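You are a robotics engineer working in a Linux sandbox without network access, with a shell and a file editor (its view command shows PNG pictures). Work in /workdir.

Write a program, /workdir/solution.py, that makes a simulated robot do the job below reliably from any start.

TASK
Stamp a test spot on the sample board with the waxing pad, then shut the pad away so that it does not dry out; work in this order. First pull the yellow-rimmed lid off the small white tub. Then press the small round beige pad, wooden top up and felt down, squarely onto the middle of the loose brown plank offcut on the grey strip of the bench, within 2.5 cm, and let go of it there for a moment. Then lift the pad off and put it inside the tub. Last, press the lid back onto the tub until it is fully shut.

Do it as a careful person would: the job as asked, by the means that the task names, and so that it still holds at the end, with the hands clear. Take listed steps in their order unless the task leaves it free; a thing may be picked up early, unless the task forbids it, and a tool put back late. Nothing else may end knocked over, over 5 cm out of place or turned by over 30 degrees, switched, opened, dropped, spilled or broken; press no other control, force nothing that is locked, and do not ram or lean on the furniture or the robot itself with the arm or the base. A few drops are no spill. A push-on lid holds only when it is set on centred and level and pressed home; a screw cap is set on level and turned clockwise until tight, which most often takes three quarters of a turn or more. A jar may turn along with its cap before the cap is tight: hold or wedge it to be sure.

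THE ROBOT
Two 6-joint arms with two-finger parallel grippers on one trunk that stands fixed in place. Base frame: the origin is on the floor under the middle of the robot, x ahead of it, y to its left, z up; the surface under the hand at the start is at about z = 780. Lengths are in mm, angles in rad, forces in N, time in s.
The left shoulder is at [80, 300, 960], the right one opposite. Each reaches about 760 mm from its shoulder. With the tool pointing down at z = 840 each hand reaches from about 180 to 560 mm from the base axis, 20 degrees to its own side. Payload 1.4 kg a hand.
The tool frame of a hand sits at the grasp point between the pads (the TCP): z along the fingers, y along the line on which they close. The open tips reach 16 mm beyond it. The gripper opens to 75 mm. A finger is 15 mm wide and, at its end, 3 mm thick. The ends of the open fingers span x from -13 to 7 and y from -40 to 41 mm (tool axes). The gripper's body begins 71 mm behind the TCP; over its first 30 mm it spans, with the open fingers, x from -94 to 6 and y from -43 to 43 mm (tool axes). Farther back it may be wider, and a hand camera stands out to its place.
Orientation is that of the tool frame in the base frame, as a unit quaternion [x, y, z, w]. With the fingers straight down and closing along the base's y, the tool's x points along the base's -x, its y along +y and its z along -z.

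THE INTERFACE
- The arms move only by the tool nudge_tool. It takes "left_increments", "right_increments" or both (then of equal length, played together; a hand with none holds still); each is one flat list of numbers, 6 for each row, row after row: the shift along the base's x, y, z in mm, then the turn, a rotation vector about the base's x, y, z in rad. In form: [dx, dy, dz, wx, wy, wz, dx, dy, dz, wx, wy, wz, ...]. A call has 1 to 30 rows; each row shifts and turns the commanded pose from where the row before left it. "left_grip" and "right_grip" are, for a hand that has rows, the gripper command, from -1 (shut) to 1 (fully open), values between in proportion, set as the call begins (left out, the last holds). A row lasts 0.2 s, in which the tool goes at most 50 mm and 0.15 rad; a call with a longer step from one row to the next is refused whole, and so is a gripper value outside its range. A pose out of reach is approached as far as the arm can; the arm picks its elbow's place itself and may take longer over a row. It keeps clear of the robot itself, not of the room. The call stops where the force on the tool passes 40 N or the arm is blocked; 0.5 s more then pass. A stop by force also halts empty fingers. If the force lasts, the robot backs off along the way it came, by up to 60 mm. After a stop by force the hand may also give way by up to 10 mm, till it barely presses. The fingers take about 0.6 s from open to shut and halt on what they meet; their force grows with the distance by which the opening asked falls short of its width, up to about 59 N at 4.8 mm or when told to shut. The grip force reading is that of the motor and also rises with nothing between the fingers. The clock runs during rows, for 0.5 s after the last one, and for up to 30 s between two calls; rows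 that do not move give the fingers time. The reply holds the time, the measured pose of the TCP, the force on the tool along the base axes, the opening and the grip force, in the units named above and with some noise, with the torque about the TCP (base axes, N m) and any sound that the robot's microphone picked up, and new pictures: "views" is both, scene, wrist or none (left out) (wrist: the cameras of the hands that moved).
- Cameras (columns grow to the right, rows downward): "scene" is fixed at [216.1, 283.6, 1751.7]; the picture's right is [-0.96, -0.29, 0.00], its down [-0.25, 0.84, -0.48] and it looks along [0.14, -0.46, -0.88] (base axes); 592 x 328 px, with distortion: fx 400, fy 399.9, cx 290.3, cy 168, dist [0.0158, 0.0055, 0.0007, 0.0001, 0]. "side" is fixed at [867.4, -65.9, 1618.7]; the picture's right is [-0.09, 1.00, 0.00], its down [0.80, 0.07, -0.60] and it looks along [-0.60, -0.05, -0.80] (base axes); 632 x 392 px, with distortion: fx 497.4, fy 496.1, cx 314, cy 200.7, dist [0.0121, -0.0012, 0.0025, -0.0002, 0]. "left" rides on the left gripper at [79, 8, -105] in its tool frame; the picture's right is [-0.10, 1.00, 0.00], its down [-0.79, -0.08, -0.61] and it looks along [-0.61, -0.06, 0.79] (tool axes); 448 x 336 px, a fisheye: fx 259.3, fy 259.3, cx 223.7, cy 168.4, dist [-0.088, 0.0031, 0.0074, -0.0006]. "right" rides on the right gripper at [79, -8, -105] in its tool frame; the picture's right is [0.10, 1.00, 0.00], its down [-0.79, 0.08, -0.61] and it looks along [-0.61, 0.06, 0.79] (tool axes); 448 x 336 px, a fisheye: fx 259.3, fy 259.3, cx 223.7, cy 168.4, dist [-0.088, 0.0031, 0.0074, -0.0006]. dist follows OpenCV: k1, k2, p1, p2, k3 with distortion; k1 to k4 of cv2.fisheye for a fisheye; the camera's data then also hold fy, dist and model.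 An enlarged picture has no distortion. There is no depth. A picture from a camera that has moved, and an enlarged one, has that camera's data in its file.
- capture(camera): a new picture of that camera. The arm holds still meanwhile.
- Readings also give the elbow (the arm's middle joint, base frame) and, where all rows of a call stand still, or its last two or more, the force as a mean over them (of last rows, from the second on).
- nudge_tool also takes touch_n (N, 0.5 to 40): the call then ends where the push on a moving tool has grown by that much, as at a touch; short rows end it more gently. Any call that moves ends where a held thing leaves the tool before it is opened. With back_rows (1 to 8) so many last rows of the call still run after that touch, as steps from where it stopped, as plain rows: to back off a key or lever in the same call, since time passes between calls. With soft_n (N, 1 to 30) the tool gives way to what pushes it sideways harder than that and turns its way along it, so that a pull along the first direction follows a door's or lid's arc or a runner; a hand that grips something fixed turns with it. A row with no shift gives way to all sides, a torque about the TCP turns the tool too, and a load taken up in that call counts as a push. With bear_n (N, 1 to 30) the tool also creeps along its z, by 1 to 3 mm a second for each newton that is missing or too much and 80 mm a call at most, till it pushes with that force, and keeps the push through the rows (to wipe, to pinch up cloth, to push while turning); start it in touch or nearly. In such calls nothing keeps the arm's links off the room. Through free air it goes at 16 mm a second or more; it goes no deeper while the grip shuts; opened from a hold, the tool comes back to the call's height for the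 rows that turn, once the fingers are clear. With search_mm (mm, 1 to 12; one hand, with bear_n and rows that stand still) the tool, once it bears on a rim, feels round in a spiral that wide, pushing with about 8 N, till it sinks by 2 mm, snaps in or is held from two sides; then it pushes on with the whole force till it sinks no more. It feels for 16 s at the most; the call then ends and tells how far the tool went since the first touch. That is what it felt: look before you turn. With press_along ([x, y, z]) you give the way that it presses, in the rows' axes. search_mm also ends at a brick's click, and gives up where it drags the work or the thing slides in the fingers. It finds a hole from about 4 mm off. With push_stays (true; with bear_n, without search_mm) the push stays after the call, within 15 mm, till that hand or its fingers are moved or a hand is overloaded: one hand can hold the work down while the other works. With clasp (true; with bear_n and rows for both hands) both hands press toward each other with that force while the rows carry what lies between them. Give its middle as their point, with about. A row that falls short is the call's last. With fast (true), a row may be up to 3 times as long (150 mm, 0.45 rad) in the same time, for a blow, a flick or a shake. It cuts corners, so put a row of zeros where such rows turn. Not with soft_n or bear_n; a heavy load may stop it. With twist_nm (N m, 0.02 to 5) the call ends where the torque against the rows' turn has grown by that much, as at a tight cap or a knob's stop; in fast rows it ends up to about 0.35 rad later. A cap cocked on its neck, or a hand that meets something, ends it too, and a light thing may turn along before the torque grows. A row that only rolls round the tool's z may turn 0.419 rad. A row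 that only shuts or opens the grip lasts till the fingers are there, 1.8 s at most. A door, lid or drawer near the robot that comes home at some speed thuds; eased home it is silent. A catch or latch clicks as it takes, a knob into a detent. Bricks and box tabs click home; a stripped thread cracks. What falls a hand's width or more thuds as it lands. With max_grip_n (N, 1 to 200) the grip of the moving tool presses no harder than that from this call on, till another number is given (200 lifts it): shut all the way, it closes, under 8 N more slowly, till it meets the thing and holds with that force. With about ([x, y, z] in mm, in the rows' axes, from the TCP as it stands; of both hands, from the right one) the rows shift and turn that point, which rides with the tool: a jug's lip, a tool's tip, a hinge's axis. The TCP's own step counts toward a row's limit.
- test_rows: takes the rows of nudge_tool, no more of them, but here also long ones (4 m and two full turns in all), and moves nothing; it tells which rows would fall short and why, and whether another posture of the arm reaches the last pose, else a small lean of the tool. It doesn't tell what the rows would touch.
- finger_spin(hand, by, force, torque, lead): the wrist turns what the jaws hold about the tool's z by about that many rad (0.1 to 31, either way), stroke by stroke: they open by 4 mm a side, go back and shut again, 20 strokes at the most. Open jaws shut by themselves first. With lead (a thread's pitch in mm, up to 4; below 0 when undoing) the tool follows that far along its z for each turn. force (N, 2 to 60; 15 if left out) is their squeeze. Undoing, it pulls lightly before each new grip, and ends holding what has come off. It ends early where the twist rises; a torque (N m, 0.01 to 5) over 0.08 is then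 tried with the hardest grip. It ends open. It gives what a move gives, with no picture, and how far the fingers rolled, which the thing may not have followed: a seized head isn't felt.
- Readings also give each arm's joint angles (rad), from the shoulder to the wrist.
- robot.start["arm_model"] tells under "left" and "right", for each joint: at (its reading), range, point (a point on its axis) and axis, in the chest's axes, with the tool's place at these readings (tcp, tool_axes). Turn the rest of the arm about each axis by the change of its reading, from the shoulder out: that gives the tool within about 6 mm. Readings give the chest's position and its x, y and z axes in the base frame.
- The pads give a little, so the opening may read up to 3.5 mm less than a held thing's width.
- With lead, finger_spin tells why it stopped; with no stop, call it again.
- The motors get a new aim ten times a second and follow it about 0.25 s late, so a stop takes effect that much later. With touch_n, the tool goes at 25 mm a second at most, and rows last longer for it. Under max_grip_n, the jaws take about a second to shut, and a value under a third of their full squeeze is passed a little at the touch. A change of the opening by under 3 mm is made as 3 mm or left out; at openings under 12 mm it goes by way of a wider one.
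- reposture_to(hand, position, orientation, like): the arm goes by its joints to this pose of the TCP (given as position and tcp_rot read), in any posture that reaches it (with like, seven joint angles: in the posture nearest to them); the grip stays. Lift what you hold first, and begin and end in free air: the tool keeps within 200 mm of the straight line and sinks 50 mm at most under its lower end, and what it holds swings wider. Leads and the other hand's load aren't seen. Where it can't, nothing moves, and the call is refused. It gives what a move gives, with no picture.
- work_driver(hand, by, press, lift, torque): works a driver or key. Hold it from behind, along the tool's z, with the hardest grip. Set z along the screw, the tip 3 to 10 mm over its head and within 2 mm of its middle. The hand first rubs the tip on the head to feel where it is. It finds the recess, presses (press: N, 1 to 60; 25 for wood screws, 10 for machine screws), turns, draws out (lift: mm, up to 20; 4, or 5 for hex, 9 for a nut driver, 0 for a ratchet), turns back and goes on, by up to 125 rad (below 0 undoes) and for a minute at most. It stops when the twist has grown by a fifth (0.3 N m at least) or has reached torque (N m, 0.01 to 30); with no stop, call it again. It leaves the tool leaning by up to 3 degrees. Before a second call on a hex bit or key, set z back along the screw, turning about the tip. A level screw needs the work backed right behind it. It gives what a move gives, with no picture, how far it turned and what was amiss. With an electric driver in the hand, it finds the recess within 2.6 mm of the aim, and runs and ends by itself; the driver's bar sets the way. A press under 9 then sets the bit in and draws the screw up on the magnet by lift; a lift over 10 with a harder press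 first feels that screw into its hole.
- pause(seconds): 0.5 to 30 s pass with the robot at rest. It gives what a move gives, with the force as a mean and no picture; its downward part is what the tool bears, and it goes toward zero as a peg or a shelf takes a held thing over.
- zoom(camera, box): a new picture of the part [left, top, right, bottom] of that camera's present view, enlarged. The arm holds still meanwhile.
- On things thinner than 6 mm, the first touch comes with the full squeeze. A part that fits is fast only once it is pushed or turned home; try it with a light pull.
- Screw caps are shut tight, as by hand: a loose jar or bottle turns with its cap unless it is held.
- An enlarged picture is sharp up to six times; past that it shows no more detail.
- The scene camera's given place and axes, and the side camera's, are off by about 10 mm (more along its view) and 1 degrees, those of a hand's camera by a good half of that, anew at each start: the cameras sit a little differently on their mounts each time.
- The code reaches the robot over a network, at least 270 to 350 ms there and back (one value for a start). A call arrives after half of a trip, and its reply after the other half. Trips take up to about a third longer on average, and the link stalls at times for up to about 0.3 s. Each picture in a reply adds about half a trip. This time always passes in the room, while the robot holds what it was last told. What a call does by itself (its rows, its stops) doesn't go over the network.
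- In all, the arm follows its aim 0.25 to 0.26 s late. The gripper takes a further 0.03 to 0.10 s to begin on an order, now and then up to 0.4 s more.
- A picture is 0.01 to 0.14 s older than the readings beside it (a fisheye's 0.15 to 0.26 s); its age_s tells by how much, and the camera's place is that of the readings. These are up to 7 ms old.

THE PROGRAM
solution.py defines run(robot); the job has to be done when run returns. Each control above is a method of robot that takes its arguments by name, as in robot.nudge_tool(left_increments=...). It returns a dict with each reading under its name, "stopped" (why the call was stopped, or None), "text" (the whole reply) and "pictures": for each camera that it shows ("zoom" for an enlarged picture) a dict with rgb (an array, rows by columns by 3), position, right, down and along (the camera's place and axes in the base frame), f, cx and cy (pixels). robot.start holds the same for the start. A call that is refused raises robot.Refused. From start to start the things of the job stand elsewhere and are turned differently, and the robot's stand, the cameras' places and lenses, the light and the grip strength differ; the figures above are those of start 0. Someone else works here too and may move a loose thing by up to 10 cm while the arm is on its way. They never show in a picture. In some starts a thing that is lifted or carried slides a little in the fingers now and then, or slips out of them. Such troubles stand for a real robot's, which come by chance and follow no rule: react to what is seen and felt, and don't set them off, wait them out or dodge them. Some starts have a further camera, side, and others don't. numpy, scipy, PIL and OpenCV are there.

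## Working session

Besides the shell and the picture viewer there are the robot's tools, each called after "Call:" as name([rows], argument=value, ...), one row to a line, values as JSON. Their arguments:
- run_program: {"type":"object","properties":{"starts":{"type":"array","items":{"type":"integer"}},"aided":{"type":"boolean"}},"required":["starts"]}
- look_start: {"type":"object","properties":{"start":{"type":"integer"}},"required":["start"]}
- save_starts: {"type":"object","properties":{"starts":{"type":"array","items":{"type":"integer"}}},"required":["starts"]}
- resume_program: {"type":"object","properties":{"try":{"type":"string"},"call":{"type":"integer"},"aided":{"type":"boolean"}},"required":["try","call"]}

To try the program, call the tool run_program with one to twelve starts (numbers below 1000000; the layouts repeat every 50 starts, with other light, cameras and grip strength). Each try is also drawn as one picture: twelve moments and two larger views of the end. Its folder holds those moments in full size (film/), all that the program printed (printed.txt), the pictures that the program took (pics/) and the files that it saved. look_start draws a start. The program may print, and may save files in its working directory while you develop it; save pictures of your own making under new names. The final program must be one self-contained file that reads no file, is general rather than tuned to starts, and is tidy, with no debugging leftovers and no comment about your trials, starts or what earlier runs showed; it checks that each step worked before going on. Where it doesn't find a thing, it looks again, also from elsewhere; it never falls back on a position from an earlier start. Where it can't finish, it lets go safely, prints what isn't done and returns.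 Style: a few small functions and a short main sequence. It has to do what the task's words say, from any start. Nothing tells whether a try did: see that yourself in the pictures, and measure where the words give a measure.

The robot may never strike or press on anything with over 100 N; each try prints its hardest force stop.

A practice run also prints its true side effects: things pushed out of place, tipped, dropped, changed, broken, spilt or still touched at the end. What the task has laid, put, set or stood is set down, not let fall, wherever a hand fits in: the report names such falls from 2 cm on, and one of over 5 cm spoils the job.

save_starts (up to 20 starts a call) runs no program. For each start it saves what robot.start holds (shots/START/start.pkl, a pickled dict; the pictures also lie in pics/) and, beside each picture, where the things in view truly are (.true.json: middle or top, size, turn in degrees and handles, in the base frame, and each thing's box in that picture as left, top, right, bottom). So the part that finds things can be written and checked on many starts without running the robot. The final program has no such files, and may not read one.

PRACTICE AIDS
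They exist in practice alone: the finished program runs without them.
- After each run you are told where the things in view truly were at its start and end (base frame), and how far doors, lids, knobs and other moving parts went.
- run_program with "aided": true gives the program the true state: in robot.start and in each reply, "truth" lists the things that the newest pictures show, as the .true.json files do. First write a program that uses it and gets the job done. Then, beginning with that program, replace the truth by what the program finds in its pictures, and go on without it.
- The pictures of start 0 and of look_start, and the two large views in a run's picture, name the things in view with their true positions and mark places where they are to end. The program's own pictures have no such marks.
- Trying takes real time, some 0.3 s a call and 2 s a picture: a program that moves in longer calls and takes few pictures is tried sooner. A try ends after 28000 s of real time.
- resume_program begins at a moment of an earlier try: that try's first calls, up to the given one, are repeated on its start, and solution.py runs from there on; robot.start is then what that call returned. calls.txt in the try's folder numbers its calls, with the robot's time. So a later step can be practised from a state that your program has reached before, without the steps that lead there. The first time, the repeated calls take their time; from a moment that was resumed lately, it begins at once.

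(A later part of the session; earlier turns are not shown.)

```bash
cd /workdir; ls; ls dev; wc -l dev/prog.py; sed -n 1,330p dev/prog.py
```

```text
dev
pics
runs
shots
solution.py
start0
viz
aik.py
bias.py
build.sh
cmp.py
data.py
drop.py
drop2.py
e1.py
e10.py
e11.py
e12.py
e13.py
e14.py
e2.py
e3.py
e4.py
e5.py
e6.py
e7.py
e8.py
e9.py
fall.py
fall2.py
fit2.py
force.py
full1.py
jumps.py
kin.py
lay.py
lib.py
lib2.py
lidstat.py
lidt.py
lidv.py
mont.py
mp.py
offs.py
ov.py
ov2.py
ov3.py
ov4.py
padfit.py
padv.py
pk.py
plan1.py
plan2.py
prog.py
prog_v1.py
prog_v2.py
prog_v3.py
prog_v4.py
reach.py
refit.py
rep.py
res1.py
res2.py
res3.py
see.py
show.sh
stow.py
sum.sh
t1.py
t2.py
t3.py
t4.py
t5.py
t6.py
trace.py
tubdata.py
tubfit.py
tubfit2.py
tubfit3.py
tv.py
v1.py
v2.py
v3.py
v4.py
v5.py
v6.py
x1.py
x2.py
x3.py
xh.py
690 dev/prog.py
"""Open the tub, stamp the plank with the waxing pad, put the pad in the tub and shut it.

Both hands pinch the lid's rim to pull it off. The right hand then keeps the lid while the left one
handles the pad. The scene camera finds things; a hand's own camera guides each grip.
Lengths are in mm and angles in degrees.
"""
import cv2
import numpy as np
from scipy.spatial.transform import Rotation as Rot

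A = np.array
norm = np.linalg.norm
UP, FLAT = A([0, 0, 1.]), A([1., 1, 0])
LEFT, RIGHT = "left", "right"
SIDE = {LEFT: 1, RIGHT: -1}
OPEN = 75
BENCH = 780
CLEAR, HIGH = BENCH + 175, BENCH + 230
LID, TUB, PAD, UPTURNED, PLANK = "lid", "open tub", "pad", "upturned pad", "plank"
SIZE = {LID: (59, 10), TUB: (54.5, 11), PAD: (27.5, 29), UPTURNED: (27.5, 31)}  # radius and height (tub: of its collar)
PLANK_SIZE = (155, 215, 15)
LEVEL = {LID: BENCH + 88, TUB: BENCH + 89, PAD: BENCH + 16, PLANK: BENCH + 15}
TINTS = {  # log R/G and log G/B against grey, then their spreads; further tints are for glare and wood grain
    LID: [(.19, 1.25, .17, .65), (.11, .68, .1, .23), (-.01, .45, .08, .25)],
    TUB: [(.15, .27, .08, .14)],
    PAD: [(.16, .31, .08, .13), (.25, .43, .06, .1)],
    PLANK: [(.38, .37, .12, .16), (.27, .19, .07, .08)],
}
SURE = {LID: .18, TUB: .45, PAD: .53, UPTURNED: .52, PLANK: .48}
CELL = 2.5
XS, YS = np.arange(200, 850, CELL), np.arange(-500, 600, CELL)


class Trouble(Exception):
    """A step did not go as it should."""


def check(fine, complaint):
    if not fine:
        raise Trouble(complaint)


# ---------------------------------------------------------------- arm geometry

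def heading(azimuth):
    return A([np.cos(np.radians(azimuth)), np.sin(np.radians(azimuth)), 0])


def tool(azimuth, pitch, roll=0):
    """Orientation of a hand whose fingers point down at pitch 0 and level, along the azimuth, at pitch 90."""
    return Rot.from_euler("ZYZ", [azimuth, 180 - pitch, roll], degrees=True)


def from_shoulder(hand, point):
    return point - A([60, 300 * SIDE[hand], 960])


def bearing(hand, point):
    x, y, _ = from_shoulder(hand, point)
    return np.degrees(np.arctan2(y, x))


def sag(hand, point):
    """By how much a hand's readings lie beyond its true place."""
    return 8 * heading(bearing(hand, point))


def joints(hand, point, turn):
    """The six joint angles (rad) for a pose, elbow up; a pose out of reach gives a straight elbow."""
    x, y, z = turn.as_matrix().T
    wrist = from_shoulder(hand, point - 166.5 * z - 43.9 * x)
    swing = np.arctan2(wrist[1], wrist[0])
    ahead = heading(np.degrees(swing))
    dip = (np.arctan2(z @ ahead, z[2]) + np.pi / 4) % (2 * np.pi) - np.pi / 4
    out, up = wrist @ ahead - 20 - 73.9 * np.sin(dip), wrist[2] - 73.9 * np.cos(dip)
    upper, lower = 264, 252.2
    bend = np.arccos(np.clip((out ** 2 + up ** 2 - upper ** 2 - lower ** 2) / (2 * upper * lower), -1, 1))
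    lift = np.arctan2(out, up) - np.arctan2(lower * np.sin(bend), upper + lower * np.cos(bend))
    across = ahead * np.cos(dip) - UP * np.sin(dip)
    yaw, roll = np.arcsin(z @ np.cross(UP, ahead)), np.arctan2(across @ y, across @ x)
    side = SIDE[hand]
    return A([-side * swing, lift, bend + .24, dip - lift - bend - .24, np.pi / 2 + side * yaw, side * roll])


def slack(hand, point, turn, elbow=.64):
    """How far (rad) the tightest joint is from the end of its comfortable range."""
    q = joints(hand, point, turn)
    return min((q - [-2.48, -1.44, elbow, -1.33, .38, -1.96]).min(), ([2.92, 1.96, 2.85, 1.33, 2.76, 1.96] - q).min())


def jacobian(hand, point, turn):
    """The tool's shift (m) and turn (rad) for each rad of each joint."""
    steps = [joints(hand, point + 1000 * d[:3], Rot.from_rotvec(d[3:]) * turn) for d in np.eye(6) * 1e-4]
    return np.linalg.inv((A(steps) - joints(hand, point, turn)).T / 1e-4)


def facing(hand, point, pitch):
    """The pose at a point with the fingers pointing away from the shoulder."""
    return point, tool(bearing(hand, point), pitch)


def steepest(hand, points, least=0, most=50, elbow=1.):
    """The smallest pitch at which a hand reaches all the points with a bent elbow, or else the best one."""
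    pitches = range(least, most + 1, 2)
    return max(pitches, key=lambda pitch: (min(0, *(slack(hand, *facing(hand, p, pitch), elbow) for p in points)), -pitch))


def rim_turn(hand, lid, room, wish, most=90):
    """Heading and nearly level orientation for pinching the lid's rim: well within reach, close to the wished
    heading, and with the gripper no farther out along x than room beyond the lid's middle."""
    side, options = SIDE[hand], []
    for pitch in range(most, 70, -2):
        for azimuth in bearing(hand, lid) - side * np.arange(0, 90, 2):
            turn, way = tool(azimuth, pitch, -90 * side), heading(azimuth)
            ease = min(slack(hand, lid - way * back + UP * rise, turn) for back, rise in ((68, 0), (100, 0), (45, 30)))
            crowded = max(0, 94 * abs(way[1]) - 139 * way[0] - room)
            options.append(((crowded, max(0, -ease), -pitch, abs(azimuth - wish)), azimuth, turn))
    return min(options, key=lambda option: option[0])[1:]


def between(start, end):
    """The shift and rotation vector that lead from one pose to another."""
    return np.r_[end[0] - start[0], (end[1] * start[1].inv()).as_rotvec()]


def moved(pose, step):
    return pose[0] + step[:3], Rot.from_rotvec(step[3:]) * pose[1]


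def swung(hand, pose, angle):
    """A pose turned about the upright through the shoulder."""
    turn, arm = Rot.from_euler("z", angle, degrees=True), from_shoulder(hand, pose[0])
    return pose[0] - arm + turn.apply(arm), turn * pose[1]


# ---------------------------------------------------------------- seeing

def project(pic, points):
    """Pixels at which base-frame points appear in a picture."""
    ray = (points - pic["position"]) @ A([pic["right"], pic["down"], pic["along"]]).T
    aside, k = np.hypot(ray[..., 0], ray[..., 1]) + 1e-9, pic["dist"]
    angle = np.arctan2(aside, ray[..., 2])
    if pic["model"] == "fisheye":
        radius = np.minimum(angle, 1.5)
        radius = radius * np.polyval([*k[::-1], 1], radius ** 2)
    else:
        radius = np.tan(np.minimum(angle, 1.2))
        radius = radius * np.polyval([k[1], k[0], 1], radius ** 2)
    return ray[..., :2] * (radius / aside)[..., None] * [pic["f"], pic["fy"]] + [pic["cx"], pic["cy"]]


def sample(image, pixels):
    pixels = pixels.astype("f4")
    return cv2.remap(image, pixels[..., 0], pixels[..., 1], cv2.INTER_LINEAR, borderMode=cv2.BORDER_REPLICATE)


def plane(xs, ys, z):
    return np.stack(np.meshgrid(xs, ys, z, indexing="ij"), -1)[:, :, 0]


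def likeness(pic, thing):
    """How well each pixel's tint matches a thing's, from 0 to 1, with the bench taken as grey."""
    light = np.log(cv2.GaussianBlur(pic["rgb"].astype("f4"), (0, 0), .6) + 4)
    tint = light[..., :2] - light[..., 1:]
    bench = sample(np.dstack([tint, light[..., 1]]), project(pic, plane(np.arange(380, 600, 5), np.arange(-400, 500, 5), BENCH)))
    grey = bench[(np.abs(bench[..., :2] - [.06, .08]) < .16).all(-1) & (bench[..., 2] > 4.2), :2]
    grey = np.median(grey, 0) if len(grey) > 50 else A([.06, .08])
    miss = np.min([(((tint - grey - one[:2]) / one[2:]) ** 2).sum(-1) for one in TINTS[thing]], 0)
    return (1 / (1 + miss ** 2) * (light[..., 0] > 3.6)).astype("f4")


def top_view(pic, thing, z):
    return sample(np.pad(likeness(pic, thing), 1), project(pic, plane(XS, YS, z)) + 1)


def stencils(thing):
    """Filters that answer 1 where a thing's outline is lined with its tint inside and not outside."""
    x, y = np.mgrid[-64:65, -64:65] * CELL
    if thing == PLANK:
        ways = [heading(azimuth) for azimuth in range(0, 180, 4)]
        depths = [np.minimum(PLANK_SIZE[0] / 2 - abs(x * c + y * s), PLANK_SIZE[1] / 2 - abs(y * c - x * s)) for c, s, _ in ways]
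    else:
        depths = [(46 if thing == TUB else SIZE[thing][0]) + .5 - np.hypot(x, y)]
    for depth in depths:
        inside, outside = (depth > 0) & (depth < (8 if thing == LID else 20)), (depth < 0) & (depth > -14)
        yield (inside / inside.sum() - outside / outside.sum()).astype("f4")


def locate(pic, thing, z, allowed=True):
    """A thing's middle at height z and how well it fits there, among the allowed cells of the top view."""
    view = top_view(pic, thing, z)
    fit = np.max([cv2.filter2D(view, -1, stencil) for stencil in stencils(thing)], 0) * allowed
    i, j = np.unravel_index(fit.argmax(), fit.shape)
    weight = np.maximum(fit - .85 * fit[i, j], 0) * (np.hypot(XS[:, None] - XS[i], YS - YS[j]) < 12) + 1e-12
    return A([weight.sum(1) @ XS, weight.sum(0) @ YS, z * weight.sum()]) / weight.sum(), fit[i, j]


def strip_edge(pic):
    """The x at which the brown floorboards begin beyond the grey strip."""
    brown = (top_view(pic, PLANK, LEVEL[PLANK]) > .3).mean(1)
    return XS[np.convolve(brown, np.repeat([1, -1], 16), "same").argmax()] - 8


def on_plank(pic, point):
    around = point + A([[42 * heading(azimuth) for azimuth in range(0, 360, 6)]]) - SIZE[PAD][1] / 2 * UP
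    return (sample(likeness(pic, PLANK), project(pic, around)) > .3).mean() > .45


def outline(thing, eye):
    """Lines, anticlockwise as seen from the eye, along those edges of a round thing that show clearly."""
    radius, height = SIZE[thing]
    toward, half = np.degrees([np.arctan2(eye[1], eye[0]), np.arccos(min(.9, radius / norm(eye[:2])))])
    near, far = (radius * A([heading(toward + a) for a in np.linspace(start, half, 20)]) for start in (-half, 360 - half))
    if thing == TUB:
        wall = np.outer(np.linspace(14, 45, 11), UP)
        return [near, far, near[::2] - height * UP, .955 * near[0] - wall, .955 * near[-1] - wall]
    top = UP * height / 2
    side = np.outer(np.linspace(-.7, .7, 11), top)
    rims = {LID: [near + top, near[::-1] - top], PAD: [far + top, near[::-1] - .7 * top],
            UPTURNED: [far + top, near + top, near[::-1] - .8 * top]}[thing]
    return [near[-1] - side, near[0] + side, *rims]


def tint_gauge(pic, thing):
    """A measure of how well outlines, given as pixels and outward normals, part a thing's tint from the rest."""
    like = np.clip(2 * likeness(pic, thing), 0, 1)
    return lambda pixels, out: np.mean([sample(like, pixels - k * out) - sample(like, pixels + k * out) for k in (1.5, 4)], (0, 2))


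def edge_gauge(pic):
    """A measure of how well outlines run along edges of any colour."""
    light = np.log(cv2.GaussianBlur(pic["rgb"].astype("f4"), (0, 0), .6) + 8) / 8
    square = ((cv2.Sobel(light, -1, 1, 0) + 1j * cv2.Sobel(light, -1, 0, 1)) ** 2).mean(-1)
    edges = cv2.GaussianBlur(np.dstack([square.real, square.imag]), (0, 0), .8)
    slope = norm(edges, axis=2, keepdims=True) ** .5
    edges /= slope * (slope + .04) + 1e-9
    return lambda pixels, out: (sample(edges, pixels) @ [1, 1j] / (out @ [1, 1j]) ** 2).real.mean(1)


def fit_disc(pic, thing, guess, upright=False):
    """The place near a guess where a round thing's outline fits best, and how well; upright fixes height and tilt."""
    gauge = edge_gauge(pic) if thing in (TUB, UPTURNED) else tint_gauge(pic, thing)
    scatter = [20, 20, 0, 0, 0, 0] if upright else [20, 20, 12, .04, .04, 0]
    fits, chance = np.zeros((1, 6)), np.random.default_rng(0)
    for spread in .8 ** np.arange(18):
        middle = guess + fits[-1, :3]
        lines = outline(thing, pic["position"] - middle)
        points = np.vstack([(line[1:] + line[:-1]) / 2 for line in lines])
        out = np.vstack([np.diff(project(pic, middle + line), axis=0) for line in lines]) @ [[0, -1], [1, 0]]
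        fits = np.repeat(fits, 3000 // len(fits), 0) + spread * chance.normal(size=(3000, 6)) * scatter
        pixels = project(pic, guess + fits[:, None, :3] + points + np.cross(fits[:, None, 3:], points))
        scores = gauge(pixels, out / norm(out, axis=1, keepdims=True))
        fits = fits[(scores - norm(fits / [200, 200, 120, .55, .55, 1], axis=1) ** 2).argsort()[-30:]]
    return guess + fits[:, :3].mean(0), scores.max()


def locate_felt(pic, allowed):
    """The middle of a pad that lies felt up, on the strip or the plank, and how well a round edge fits its top."""
    ring = SIZE[UPTURNED][0] * A([heading(azimuth) for azimuth in range(0, 360, 10)])
    middles = np.vstack([plane(XS, YS, LEVEL[PAD] + rise)[allowed][::3] for rise in (0, PLANK_SIZE[2])])
    inner, outer = (project(pic, middles[:, None] + 16 * UP + ring * scale) for scale in (1, 1.1))
    fits = edge_gauge(pic)(inner, (outer - inner) / norm(outer - inner, axis=2, keepdims=True))
    return middles[fits.argmax()], fits.max()


def mount_error(pic, point, turn):
    """How far a hand camera sits from its given place, in tool axes, judged by the open fingertips."""
    along = np.linspace(.1, 1, 6)[:, None]
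    edges = np.vstack([[5, 37.5, 16] + along * [-13, 0, -6], [7, 40, 16] + along * [0, 3.8, -26], [[7, 38.7, 16]] * 6])
    out = np.repeat([[0, -1.2, 0], [0, 1.2, 0], [0, 0, 2.5]], 6, 0)
    edges, out = (np.vstack([one, one * [1, -1, 1]]) for one in (edges, out))
    light = np.log(cv2.GaussianBlur(pic["rgb"].astype("f4").mean(2), (0, 0), .8) + 4)
    best = np.zeros(3)
    for step in (1.5, .4):
        shifts = best + step * np.mgrid[-9:10, -9:10, -9:10].reshape(3, -1).T
        bright, dark = (sample(light, project(pic, point + (edges + k * out - shifts[:, None]) @ turn.as_matrix().T)) for k in (1, -1))
        best = shifts[np.clip(bright - dark, -.5, .5).mean(1).argmax()]
    return best


# ---------------------------------------------------------------- the robot

class Rig:
    """The robot, its newest readings and commands, and what is known of the bench."""

    def __init__(self, robot):
        self.robot, self.now = robot, dict(robot.start)
        self.told = {hand: self.pose(hand) for hand in SIDE}
        self.mount = {hand: mount_error(self.now["pictures"][hand], *self.pose(hand)) for hand in SIDE}
        self.edge = strip_edge(self.now["pictures"]["scene"])
        self.cameras = [camera for camera in ("scene", "side", LEFT) if camera in self.now["pictures"]]
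        self.blind = 0  # how often the present step has missed a thing
        self.bias = np.zeros(3)  # from a place in the overview to the same place in a hand's camera
        self.taken = {}  # the pose at which each hand took its load
        self.sealed, self.tub, self.aside = True, None, None

    def pose(self, hand):
        return A(self.now[hand + "_position"], float), Rot.from_quat(self.now[hand + "_tcp_rot"])

    def opening(self, hand):
        return self.now[hand + "_opening"]

    def call(self, name, **args):
        reply = getattr(self.robot, name)(**args)
        self.now.update(reply)
        heard = " ".join(line for line in reply["text"].splitlines() if line.startswith("heard"))
        self.sealed = "snap" in heard or self.sealed and "pop" not in heard
        return reply

    def shift(self, steps, stride=25, width=None, rest=0):
        """Change each hand's command by its step (a shift, or a shift and a turn); gives the reason for a stop."""
        steps = {hand: np.r_[step, 0, 0, 0][:6] for hand, step in steps.items()}
        count = max(int(max(norm(step[:3]) / stride, norm(step[3:]) / .09)) + 1 for step in steps.values())
        shares = np.r_[-np.diff(np.cos(np.linspace(0, np.pi, min(count, 30 - rest) + 1))) / 2, [0] * rest]
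        args = {hand + "_increments": np.outer(shares, step).ravel().tolist() for hand, step in steps.items()}
        if width is not None:
            args.update({hand + "_grip": 2 * width / OPEN - 1 for hand in steps})
        reply = self.call("nudge_tool", **args)
        cut = reply["stopped"] or "out of reach" in reply["text"]
        self.told.update({hand: self.pose(hand) if cut else moved(self.told[hand], step) for hand, step in steps.items()})
        return reply["stopped"]

    def go(self, goals, stride=25, tries=1):
        """Move hands to poses; the commands keep a limited lead to make up for sag and friction."""
        for _ in range(tries):
            leads = {hand: between(self.pose(hand), self.told[hand]) for hand in goals}
            aims = {hand: moved(goals[hand], lead * min(1, 22 / (norm(lead[:3]) + 1e-9))) for hand, lead in leads.items()}
            check(not self.shift({hand: between(self.told[hand], aims[hand]) for hand in goals}, stride, rest=2), "a move was stopped")
            if all(norm(self.pose(hand)[0] - goals[hand][0]) < 2.5 for hand in goals):
                break
```

```bash
cd /workdir; sed -n 330,720p dev/prog.py
```

```text
                break

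    def travel(self, hand, point, turn):
        """Swing a hand through free air, round its shoulder."""
        start = self.told[hand]
        swing = bearing(hand, point) - bearing(hand, start[0])
        step = between(start, swung(hand, (point, turn), -swing))
        for share in np.linspace(0, 1, int(abs(swing) / 30) + 2)[1:]:
            goal = swung(hand, moved(start, share * step), share * swing)
            check(not self.shift({hand: between(self.told[hand], goal)}, stride=30), "a move was stopped")

    def bear(self, hand, force):
        """Make the soft joints press down harder by this force (N), with no torque; gives the reason for a stop."""
        give = jacobian(hand, *self.pose(hand))[2] * -force / [80, 80, 80, 10, 10, 10]
        step = jacobian(hand, *self.told[hand]) @ give * [1000, 1000, 1000, 1, 1, 1]
        return self.shift({hand: step}, stride=3, rest=1)

    def grip(self, width, *hands):
        self.shift({hand: np.zeros(3) for hand in hands}, width=width, rest=1)

    def rise(self, hand):
        """Lift a hand clear of the tub, drawing it in as far as keeps the elbow bent."""
        point, turn = self.pose(hand)
        if point[2] < CLEAR - 10:
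            steps = [UP * (CLEAR - point[2]) - heading(bearing(hand, point)) * back for back in (0, 20, 40)]
            self.shift({hand: max(steps, key=lambda step: min(0, slack(hand, point + step, turn, .9)))})

    def hover(self, hand, point):
        """Go high over a point, well clear of everything on the strip."""
        point = A([*point[:2], HIGH], float)
        self.rise(hand)
        self.travel(hand, *facing(hand, point, steepest(hand, [point], 20, 80)))

    def park(self, hand):
        self.hover(hand, (300, 500 * SIDE[hand]))

    def picture(self, camera):
        pic = self.call("capture", camera=camera)["pictures"][camera]
        if camera in SIDE:
            pic["position"] = pic["position"] + self.pose(camera)[1].apply(self.mount[camera])
        return pic

    def sight(self, hand, thing, guess, within):
        """Where a hand's own camera sees a thing, in terms of that hand's readings."""
        middle, fit = fit_disc(self.picture(hand), thing, guess)
        check(fit > {TUB: .4, UPTURNED: .35}.get(thing, .25) and norm(middle - guess) < within, f"the {thing} is no longer where it was")
        return middle

    def overview(self, thing):
        """A picture of the strip: from the scene camera, or from elsewhere when that has missed a thing twice."""
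        camera = self.cameras[max(0, self.blind - 1) % len(self.cameras)]
        if camera != LEFT:
            return self.picture(camera)
        lookout = A([self.edge - 170, -130 if thing in (LID, TUB) else 130, BENCH + 300])
        lookout -= 210 * heading(bearing(LEFT, lookout))
        self.travel(LEFT, *facing(LEFT, lookout, steepest(LEFT, [lookout], 30, 60, .8)))
        pic = self.picture(LEFT)
        self.park(LEFT)
        return pic

    def area(self, thing, eye):
        """The cells of the top view where a thing can be: near the tub, or else not behind the tub's mouth."""
        strip = abs(XS[:, None] - self.edge + 160) < 148
        if self.tub is None:
            return strip & (YS > -400)
        if thing in (LID, TUB):
            return strip & (np.hypot(XS[:, None] - self.tub[0], YS - self.tub[1]) < {LID: 220, TUB: 140}[thing])
        behind = eye + (self.tub - eye) * (eye[2] - LEVEL[PAD]) / (eye[2] - LEVEL[TUB])
        return strip & (YS > -400) & (np.hypot(XS[:, None] - behind[0], YS - behind[1]) > 70)

    def spot(self, thing, z=None):
        """Where a thing is seen on the strip, or None."""
        pic = self.overview(thing)
        area = self.area(thing, pic["position"])
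        if thing == UPTURNED:
            middle, fit = locate_felt(pic, area)
        else:
            middle, fit = locate(pic, thing, z or LEVEL[thing] - 20 * (thing == TUB), area)
        if thing == TUB:
            middle, fit = fit_disc(pic, TUB, middle + 20 * UP, upright=True)
        if thing == PAD and on_plank(pic, middle):
            middle, fit = locate(pic, PAD, LEVEL[PAD] + PLANK_SIZE[2], area)
        return middle if fit > SURE[thing] else None

    def find(self, thing, z=None):
        middle = self.spot(thing, z)
        self.blind += middle is None
        check(middle is not None, f"the {thing} is not to be seen")
        return middle


# ---------------------------------------------------------------- the lid

def holds(rig, hand, thing):
    return abs(rig.opening(hand) - {LID: 8.5, PAD: 54}[thing]) < 6


def pinch_rim(rig):
    """Pinch the lid's rim from both sides with level fingers; gives each hand's heading."""
    rig.grip(45, LEFT, RIGHT)
    lid = rig.tub = rig.find(LID)
    seen, ways, room = {LEFT: lid, RIGHT: lid}, {}, rig.edge - lid[0]

    def poses(back, rise):
        right, right_turn = rim_turn(RIGHT, seen[RIGHT], room - 50, 90)
        left, left_turn = rim_turn(LEFT, seen[LEFT], room, right - 140)
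        ways.update({LEFT: heading(left), RIGHT: heading(right)})
        turns = {LEFT: left_turn, RIGHT: right_turn}
        return {hand: (seen[hand] - ways[hand] * back + UP * rise, turns[hand]) for hand in SIDE}

    for hand, pose in poses(115, 85).items():
        rig.travel(hand, *pose)
    for back, rise, within, stride in ((105, 14, 70, 25), (88, 6, 40, 6), (77, 2, 30, 6)):
        seen = {hand: rig.sight(hand, LID, seen[hand], within) for hand in SIDE}
        rig.go(poses(back, rise), stride, tries=2)
    rig.bias = np.mean([seen[hand] - lid - sag(hand, lid) for hand in SIDE], 0) * FLAT
    rig.shift({hand: ways[hand] * 6 for hand in SIDE}, stride=3)
    rig.grip(18, LEFT, RIGHT)
    rig.shift({hand: ways[hand] * -3 for hand in SIDE})
    rig.grip(0, LEFT, RIGHT)
    check(all(holds(rig, hand, LID) for hand in SIDE), "the fingers missed the lid's rim")
    rig.shift({hand: ways[hand] * -3 for hand in SIDE})
    return ways


def lift_lid(rig, way):
    """Pull the pinched lid up with both hands, then take a deeper grip on it with the right one."""
    start = rig.pose(RIGHT)
    for _ in range(25):
        if rig.pose(RIGHT)[0][2] > start[0][2] + 32:
            break
        check(not rig.shift({hand: UP * (4 if rig.sealed else 10) for hand in SIDE}, stride=4), "the lid left the fingers")
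    check(not rig.sealed, "the lid did not come off")
    apart = rig.pose(RIGHT)[0] - rig.pose(LEFT)[0] + 16 * way
    rig.grip(24, RIGHT)
    rig.go({RIGHT: (rig.pose(LEFT)[0] + apart, start[1])}, stride=6, tries=3)
    rig.grip(0, RIGHT)
    check(holds(rig, RIGHT, LID), "the right hand did not get the lid")
    rig.taken[RIGHT] = start[0] + 16 * way + 10 * UP, start[1]


def pull_lid(rig):
    """Take the lid off and hold it beside the tub in the right hand."""
    ways = pinch_rim(rig)
    seats = {hand: rig.pose(hand) for hand in SIDE}
    try:
        lift_lid(rig, ways[RIGHT])
    except Trouble:
        rig.go(seats, stride=4)
        rig.grip(30, LEFT, RIGHT)
        raise
    rig.grip(OPEN, LEFT)
    rig.shift({LEFT: ways[LEFT] * -35})
    rig.park(LEFT)
    middle = seats[RIGHT][0] + 62 * ways[RIGHT]
    aside = middle + 160 * heading(bearing(RIGHT, middle) - 102)
    aside[0] = min(aside[0], rig.edge - 115)
    aside[1] = middle[1] - np.sqrt(160 ** 2 - (aside[0] - middle[0]) ** 2)
    azimuth, turn = rim_turn(RIGHT, aside, rig.edge - 50 - aside[0], 90)
    rig.aside = aside - 45 * heading(azimuth) + 42 * UP, turn
    rig.go({RIGHT: rig.aside}, stride=15, tries=2)
    check(holds(rig, RIGHT, LID), "the lid left the fingers")


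def lay_lid(rig):
    """Lower the lid a little beyond the tub's middle, draw it back till its skirt hooks on the rim, and let go."""
    rig.go({RIGHT: rig.aside}, stride=15)
    rig.tub = rig.find(TUB)
    azimuth, turn = rim_turn(RIGHT, rig.tub, rig.edge - 50 - rig.tub[0], 90, 80)
    way, level = heading(azimuth), rig.taken[RIGHT][0][2] - 10 + 40 * (.07 - turn.apply(UP)[2])
    aim = rig.tub + 6 * way + 2 * heading(bearing(RIGHT, rig.tub) + 90)

    def miss():
        return (aim - rig.find(LID, LEVEL[LID] + rig.pose(RIGHT)[0][2] - level)) * FLAT

    off = miss() + 45 * (rig.pose(RIGHT)[1].apply(UP) - turn.apply(UP))
    for rise in (42, 22, 13, 13):
        rig.go({RIGHT: (np.r_[(rig.pose(RIGHT)[0] + off)[:2], level + rise], turn)}, stride=12, tries=2)
        off = miss()
        if rise == 13 and norm(off) < 3:
            break
    check(norm(off) < 8 and holds(rig, RIGHT, LID), "the lid is not over the tub")
    rig.shift({RIGHT: -5 * UP}, stride=4)
    rig.shift({RIGHT: -22 * way}, stride=3, rest=1)
    rig.grip(24, RIGHT)
    rig.shift({RIGHT: -40 * way}, stride=4)
    rig.shift({RIGHT: -10 * way + 30 * UP})


def find_lid(rig):
    """Where the overview shows the loose lid, with the right hand shut and out of the way."""
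    rig.park(RIGHT)
    rig.grip(0, RIGHT)
    return rig.find(LID)


def sight_lid(rig, lid, turn):
    view = lid + 45 * UP - 50 * turn.apply(UP)
    rig.hover(RIGHT, view)
    rig.go({RIGHT: (view, turn)})
    return rig.sight(RIGHT, LID, lid, 70)


def centre_lid(rig):
    """Stroke the lid's overhanging side inward with the flat of a finger, so that it drops into its seat."""
    lid = find_lid(rig)
    ahead = bearing(RIGHT, lid)
    out, across = A([heading(ahead), heading(ahead + 90)]) @ (lid - rig.tub) + 1e-9
    roll = np.clip(np.degrees(np.arctan(out / across)), -35, 35)
    side = np.sign(across) * heading(ahead + 90 - roll)
    turn = tool(ahead, steepest(RIGHT, [lid + 90 * side, lid + 90 * side + 60 * UP], most=70), roll)
    rim = sight_lid(rig, lid, turn) + turn.apply([3, 0, 0]) + 63 * side
    for gap, rise, stride in ((35, 50, 15), (35, 10, 10), (22, 5, 5), (10, 0, 5)):
        rig.go({RIGHT: (rim + gap * side + rise * UP, turn)}, stride)
    rig.shift({RIGHT: -32 * side + 4 * UP}, stride=4, rest=1)
    rig.go({RIGHT: (rim + 35 * side, turn)}, stride=10, tries=3)
    rig.shift({RIGHT: 60 * UP}, stride=15)


def press_lid(rig):
    """Press the middle of the lid with the fingertips, harder and harder, until it snaps home."""
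    lid = find_lid(rig)
    turn = facing(RIGHT, lid, steepest(RIGHT, [lid, lid + 90 * UP], 6, 76))[1]
    point = sight_lid(rig, lid, turn) + 5 * UP - turn.apply([7, 0, 16])
    rig.go({RIGHT: (point + 30 * UP, turn)}, stride=12)
    rig.go({RIGHT: (point + 15 * UP, turn)}, stride=12, tries=2)
    above = moved(rig.told[RIGHT], np.r_[35 * UP, 0, 0, 0])
    rig.go({RIGHT: (point, turn)}, stride=2)
    for _ in range(11):
        if rig.bear(RIGHT, 3) or rig.sealed:
            break
    rig.shift({RIGHT: between(rig.told[RIGHT], above)}, stride=15)
    check(rig.sealed, "the lid did not snap home")


def shut_tub(rig):
    if holds(rig, RIGHT, LID):
        lay_lid(rig)
    else:
        centre_lid(rig)
    press_lid(rig)


# ---------------------------------------------------------------- the pad

def pick_pad(rig, thing, least, rise):
    """Grip the pad across its side; gives the pitch and the offset from the overview's places to the hand's."""
    pad = rig.find(thing)
    pad += sag(LEFT, pad)
    pitch = steepest(LEFT, [pad, pad + 60 * UP], least)
    seen, turn = facing(LEFT, pad + rig.bias, pitch)
    axis = turn.apply(UP)
    rig.grip(OPEN, LEFT)
    rig.hover(LEFT, seen - 90 * axis)
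    for back, within in ((90, 60), (55, 20), (22, 20)):
        rig.go({LEFT: (seen + rise * UP - back * axis, turn)})
        seen = rig.sight(LEFT, thing, seen, within)
    if norm((seen - pad - rig.bias) * FLAT) > 18:
        let_go(rig, LEFT)
        bias = (seen - sag(LEFT, seen) - rig.find(thing)) * FLAT
        rig.bias = bias if norm(bias - rig.bias) < 50 else rig.bias
        raise Trouble("the pad is not quite where the overview showed it")
    rig.go({LEFT: (seen + rise * UP, turn)}, stride=8, tries=3)
    rig.grip(0, LEFT)
    check(holds(rig, LEFT, PAD), "the fingers missed the pad")
    rig.taken[LEFT], rig.bias = rig.pose(LEFT), (seen - pad) * FLAT
    return pitch, rig.pose(LEFT)[0] - pad


def carry_pad(rig, point, turn, stride):
    rig.go({LEFT: (point, turn)}, stride, tries=1 if stride > 20 else 2)
    check(holds(rig, LEFT, PAD), "the pad left the fingers")


def stamp(rig):
    """Press the pad onto the middle of the plank and let go of it there."""
    plank = rig.find(PLANK)
    plank += sag(LEFT, plank) + 16 * UP
    pitch, offset = pick_pad(rig, PAD, steepest(LEFT, [plank, plank + 60 * UP], 14), 5)
    point, turn = facing(LEFT, plank + offset, pitch)
    carry_pad(rig, np.r_[rig.pose(LEFT)[0][:2], point[2] + 35], rig.taken[LEFT][1], 22)
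    carry_pad(rig, point + 30 * UP, turn, 22)
    carry_pad(rig, point + 10 * UP, turn, 10)
    carry_pad(rig, point - 5 * UP, turn, 5)
    for force in (3, 3, -5):
        rig.bear(LEFT, force)
    rig.grip(OPEN, LEFT)
    rig.shift({LEFT: -45 * turn.apply(UP) + 30 * UP}, stride=15)
    rig.park(LEFT)
    check(norm((rig.find(PAD) - rig.find(PLANK))[:2]) < 18, "the pad is off the plank's middle")


def stow_pad(rig):
    """Lower the pad into the tub as far as the fingers go, and let go."""
    rig.tub = rig.find(TUB)
    thing = UPTURNED if rig.spot(PAD) is None else PAD
    way = heading(bearing(LEFT, rig.tub))
    short = way * np.interp(from_shoulder(LEFT, rig.tub) @ way, [600, 750], [0, 18])
    point = rig.tub + sag(LEFT, rig.tub) - short - 8 * UP
    point += pick_pad(rig, thing, steepest(LEFT, [point, point + 50 * UP], 22, 50, .7), 7)[1]
    pitch = steepest(LEFT, [point, point + 50 * UP], 22, 80, .7)
    turn = facing(LEFT, point, pitch)[1]
    carry_pad(rig, np.r_[rig.pose(LEFT)[0][:2], point[2] + 60], rig.taken[LEFT][1], 22)
    carry_pad(rig, point + 60 * UP - 25 * way, turn, 22)
    point = rig.sight(LEFT, TUB, point + short, 50) - short
    carry_pad(rig, point + 38 * UP, turn, 8)
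    check(norm((rig.pose(LEFT)[0] - point) * FLAT) < 15, "the left hand cannot reach over the tub")
    rig.go({LEFT: (point + 8 * UP, turn)}, stride=6)
    rig.go({LEFT: (point + max(.55 * pitch - 55, -22) * UP, turn)}, stride=5)
    rig.grip(65, LEFT)
    rig.shift({LEFT: 80 * UP - 25 * way}, stride=12)
    rig.park(LEFT)
    rig.tub = rig.find(TUB)
    check(rig.spot(PAD) is None, "the pad is not in the tub")


# ---------------------------------------------------------------- the job

def let_go(rig, hand):
    """Put back what a hand holds, and take the hand out of the way."""
    if hand in rig.taken and holds(rig, hand, PAD if hand == LEFT else LID):
        point, turn = rig.taken.pop(hand)
        rig.rise(hand)
        rig.travel(hand, np.r_[point[:2], CLEAR - 20], turn)
        rig.go({hand: (point, turn)}, stride=8, tries=2)
    rig.grip(OPEN if rig.opening(hand) > 48 else 30, hand)
    if rig.pose(hand)[0][2] < CLEAR - 10:
        rig.shift({hand: 8 * UP - 45 * rig.pose(hand)[1].apply(UP)}, stride=10)
    rig.park(hand)


def attempt(rig, step, *hands):
    """Try a step a few times, each time with these hands freed first; tells whether it worked."""
    rig.blind = 0
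    for _ in range(8):
        try:
            for hand in hands:
                let_go(rig, hand)
            step(rig)
            return True
        except (Trouble, rig.robot.Refused) as trouble:
            print(f"{step.__name__}: {trouble}")
    return False


def stand_clear(rig):
    for hand in SIDE:
        let_go(rig, hand)


def run(robot):
    rig = Rig(robot)
    opened = attempt(rig, pull_lid, LEFT, RIGHT)
    stamped = opened and attempt(rig, stamp, LEFT)
    stowed = stamped and attempt(rig, stow_pad, LEFT)
    shut = rig.sealed or attempt(rig, shut_tub, LEFT)
    clear = attempt(rig, stand_clear)
    steps = {"opening the tub": opened, "stamping": stamped, "putting the pad away": stowed,
             "shutting the tub": shut, "standing clear": clear}
    missing = [name for name, done in steps.items() if not done]
    print("Not done: " + ", ".join(missing) if missing else "Done.")
```

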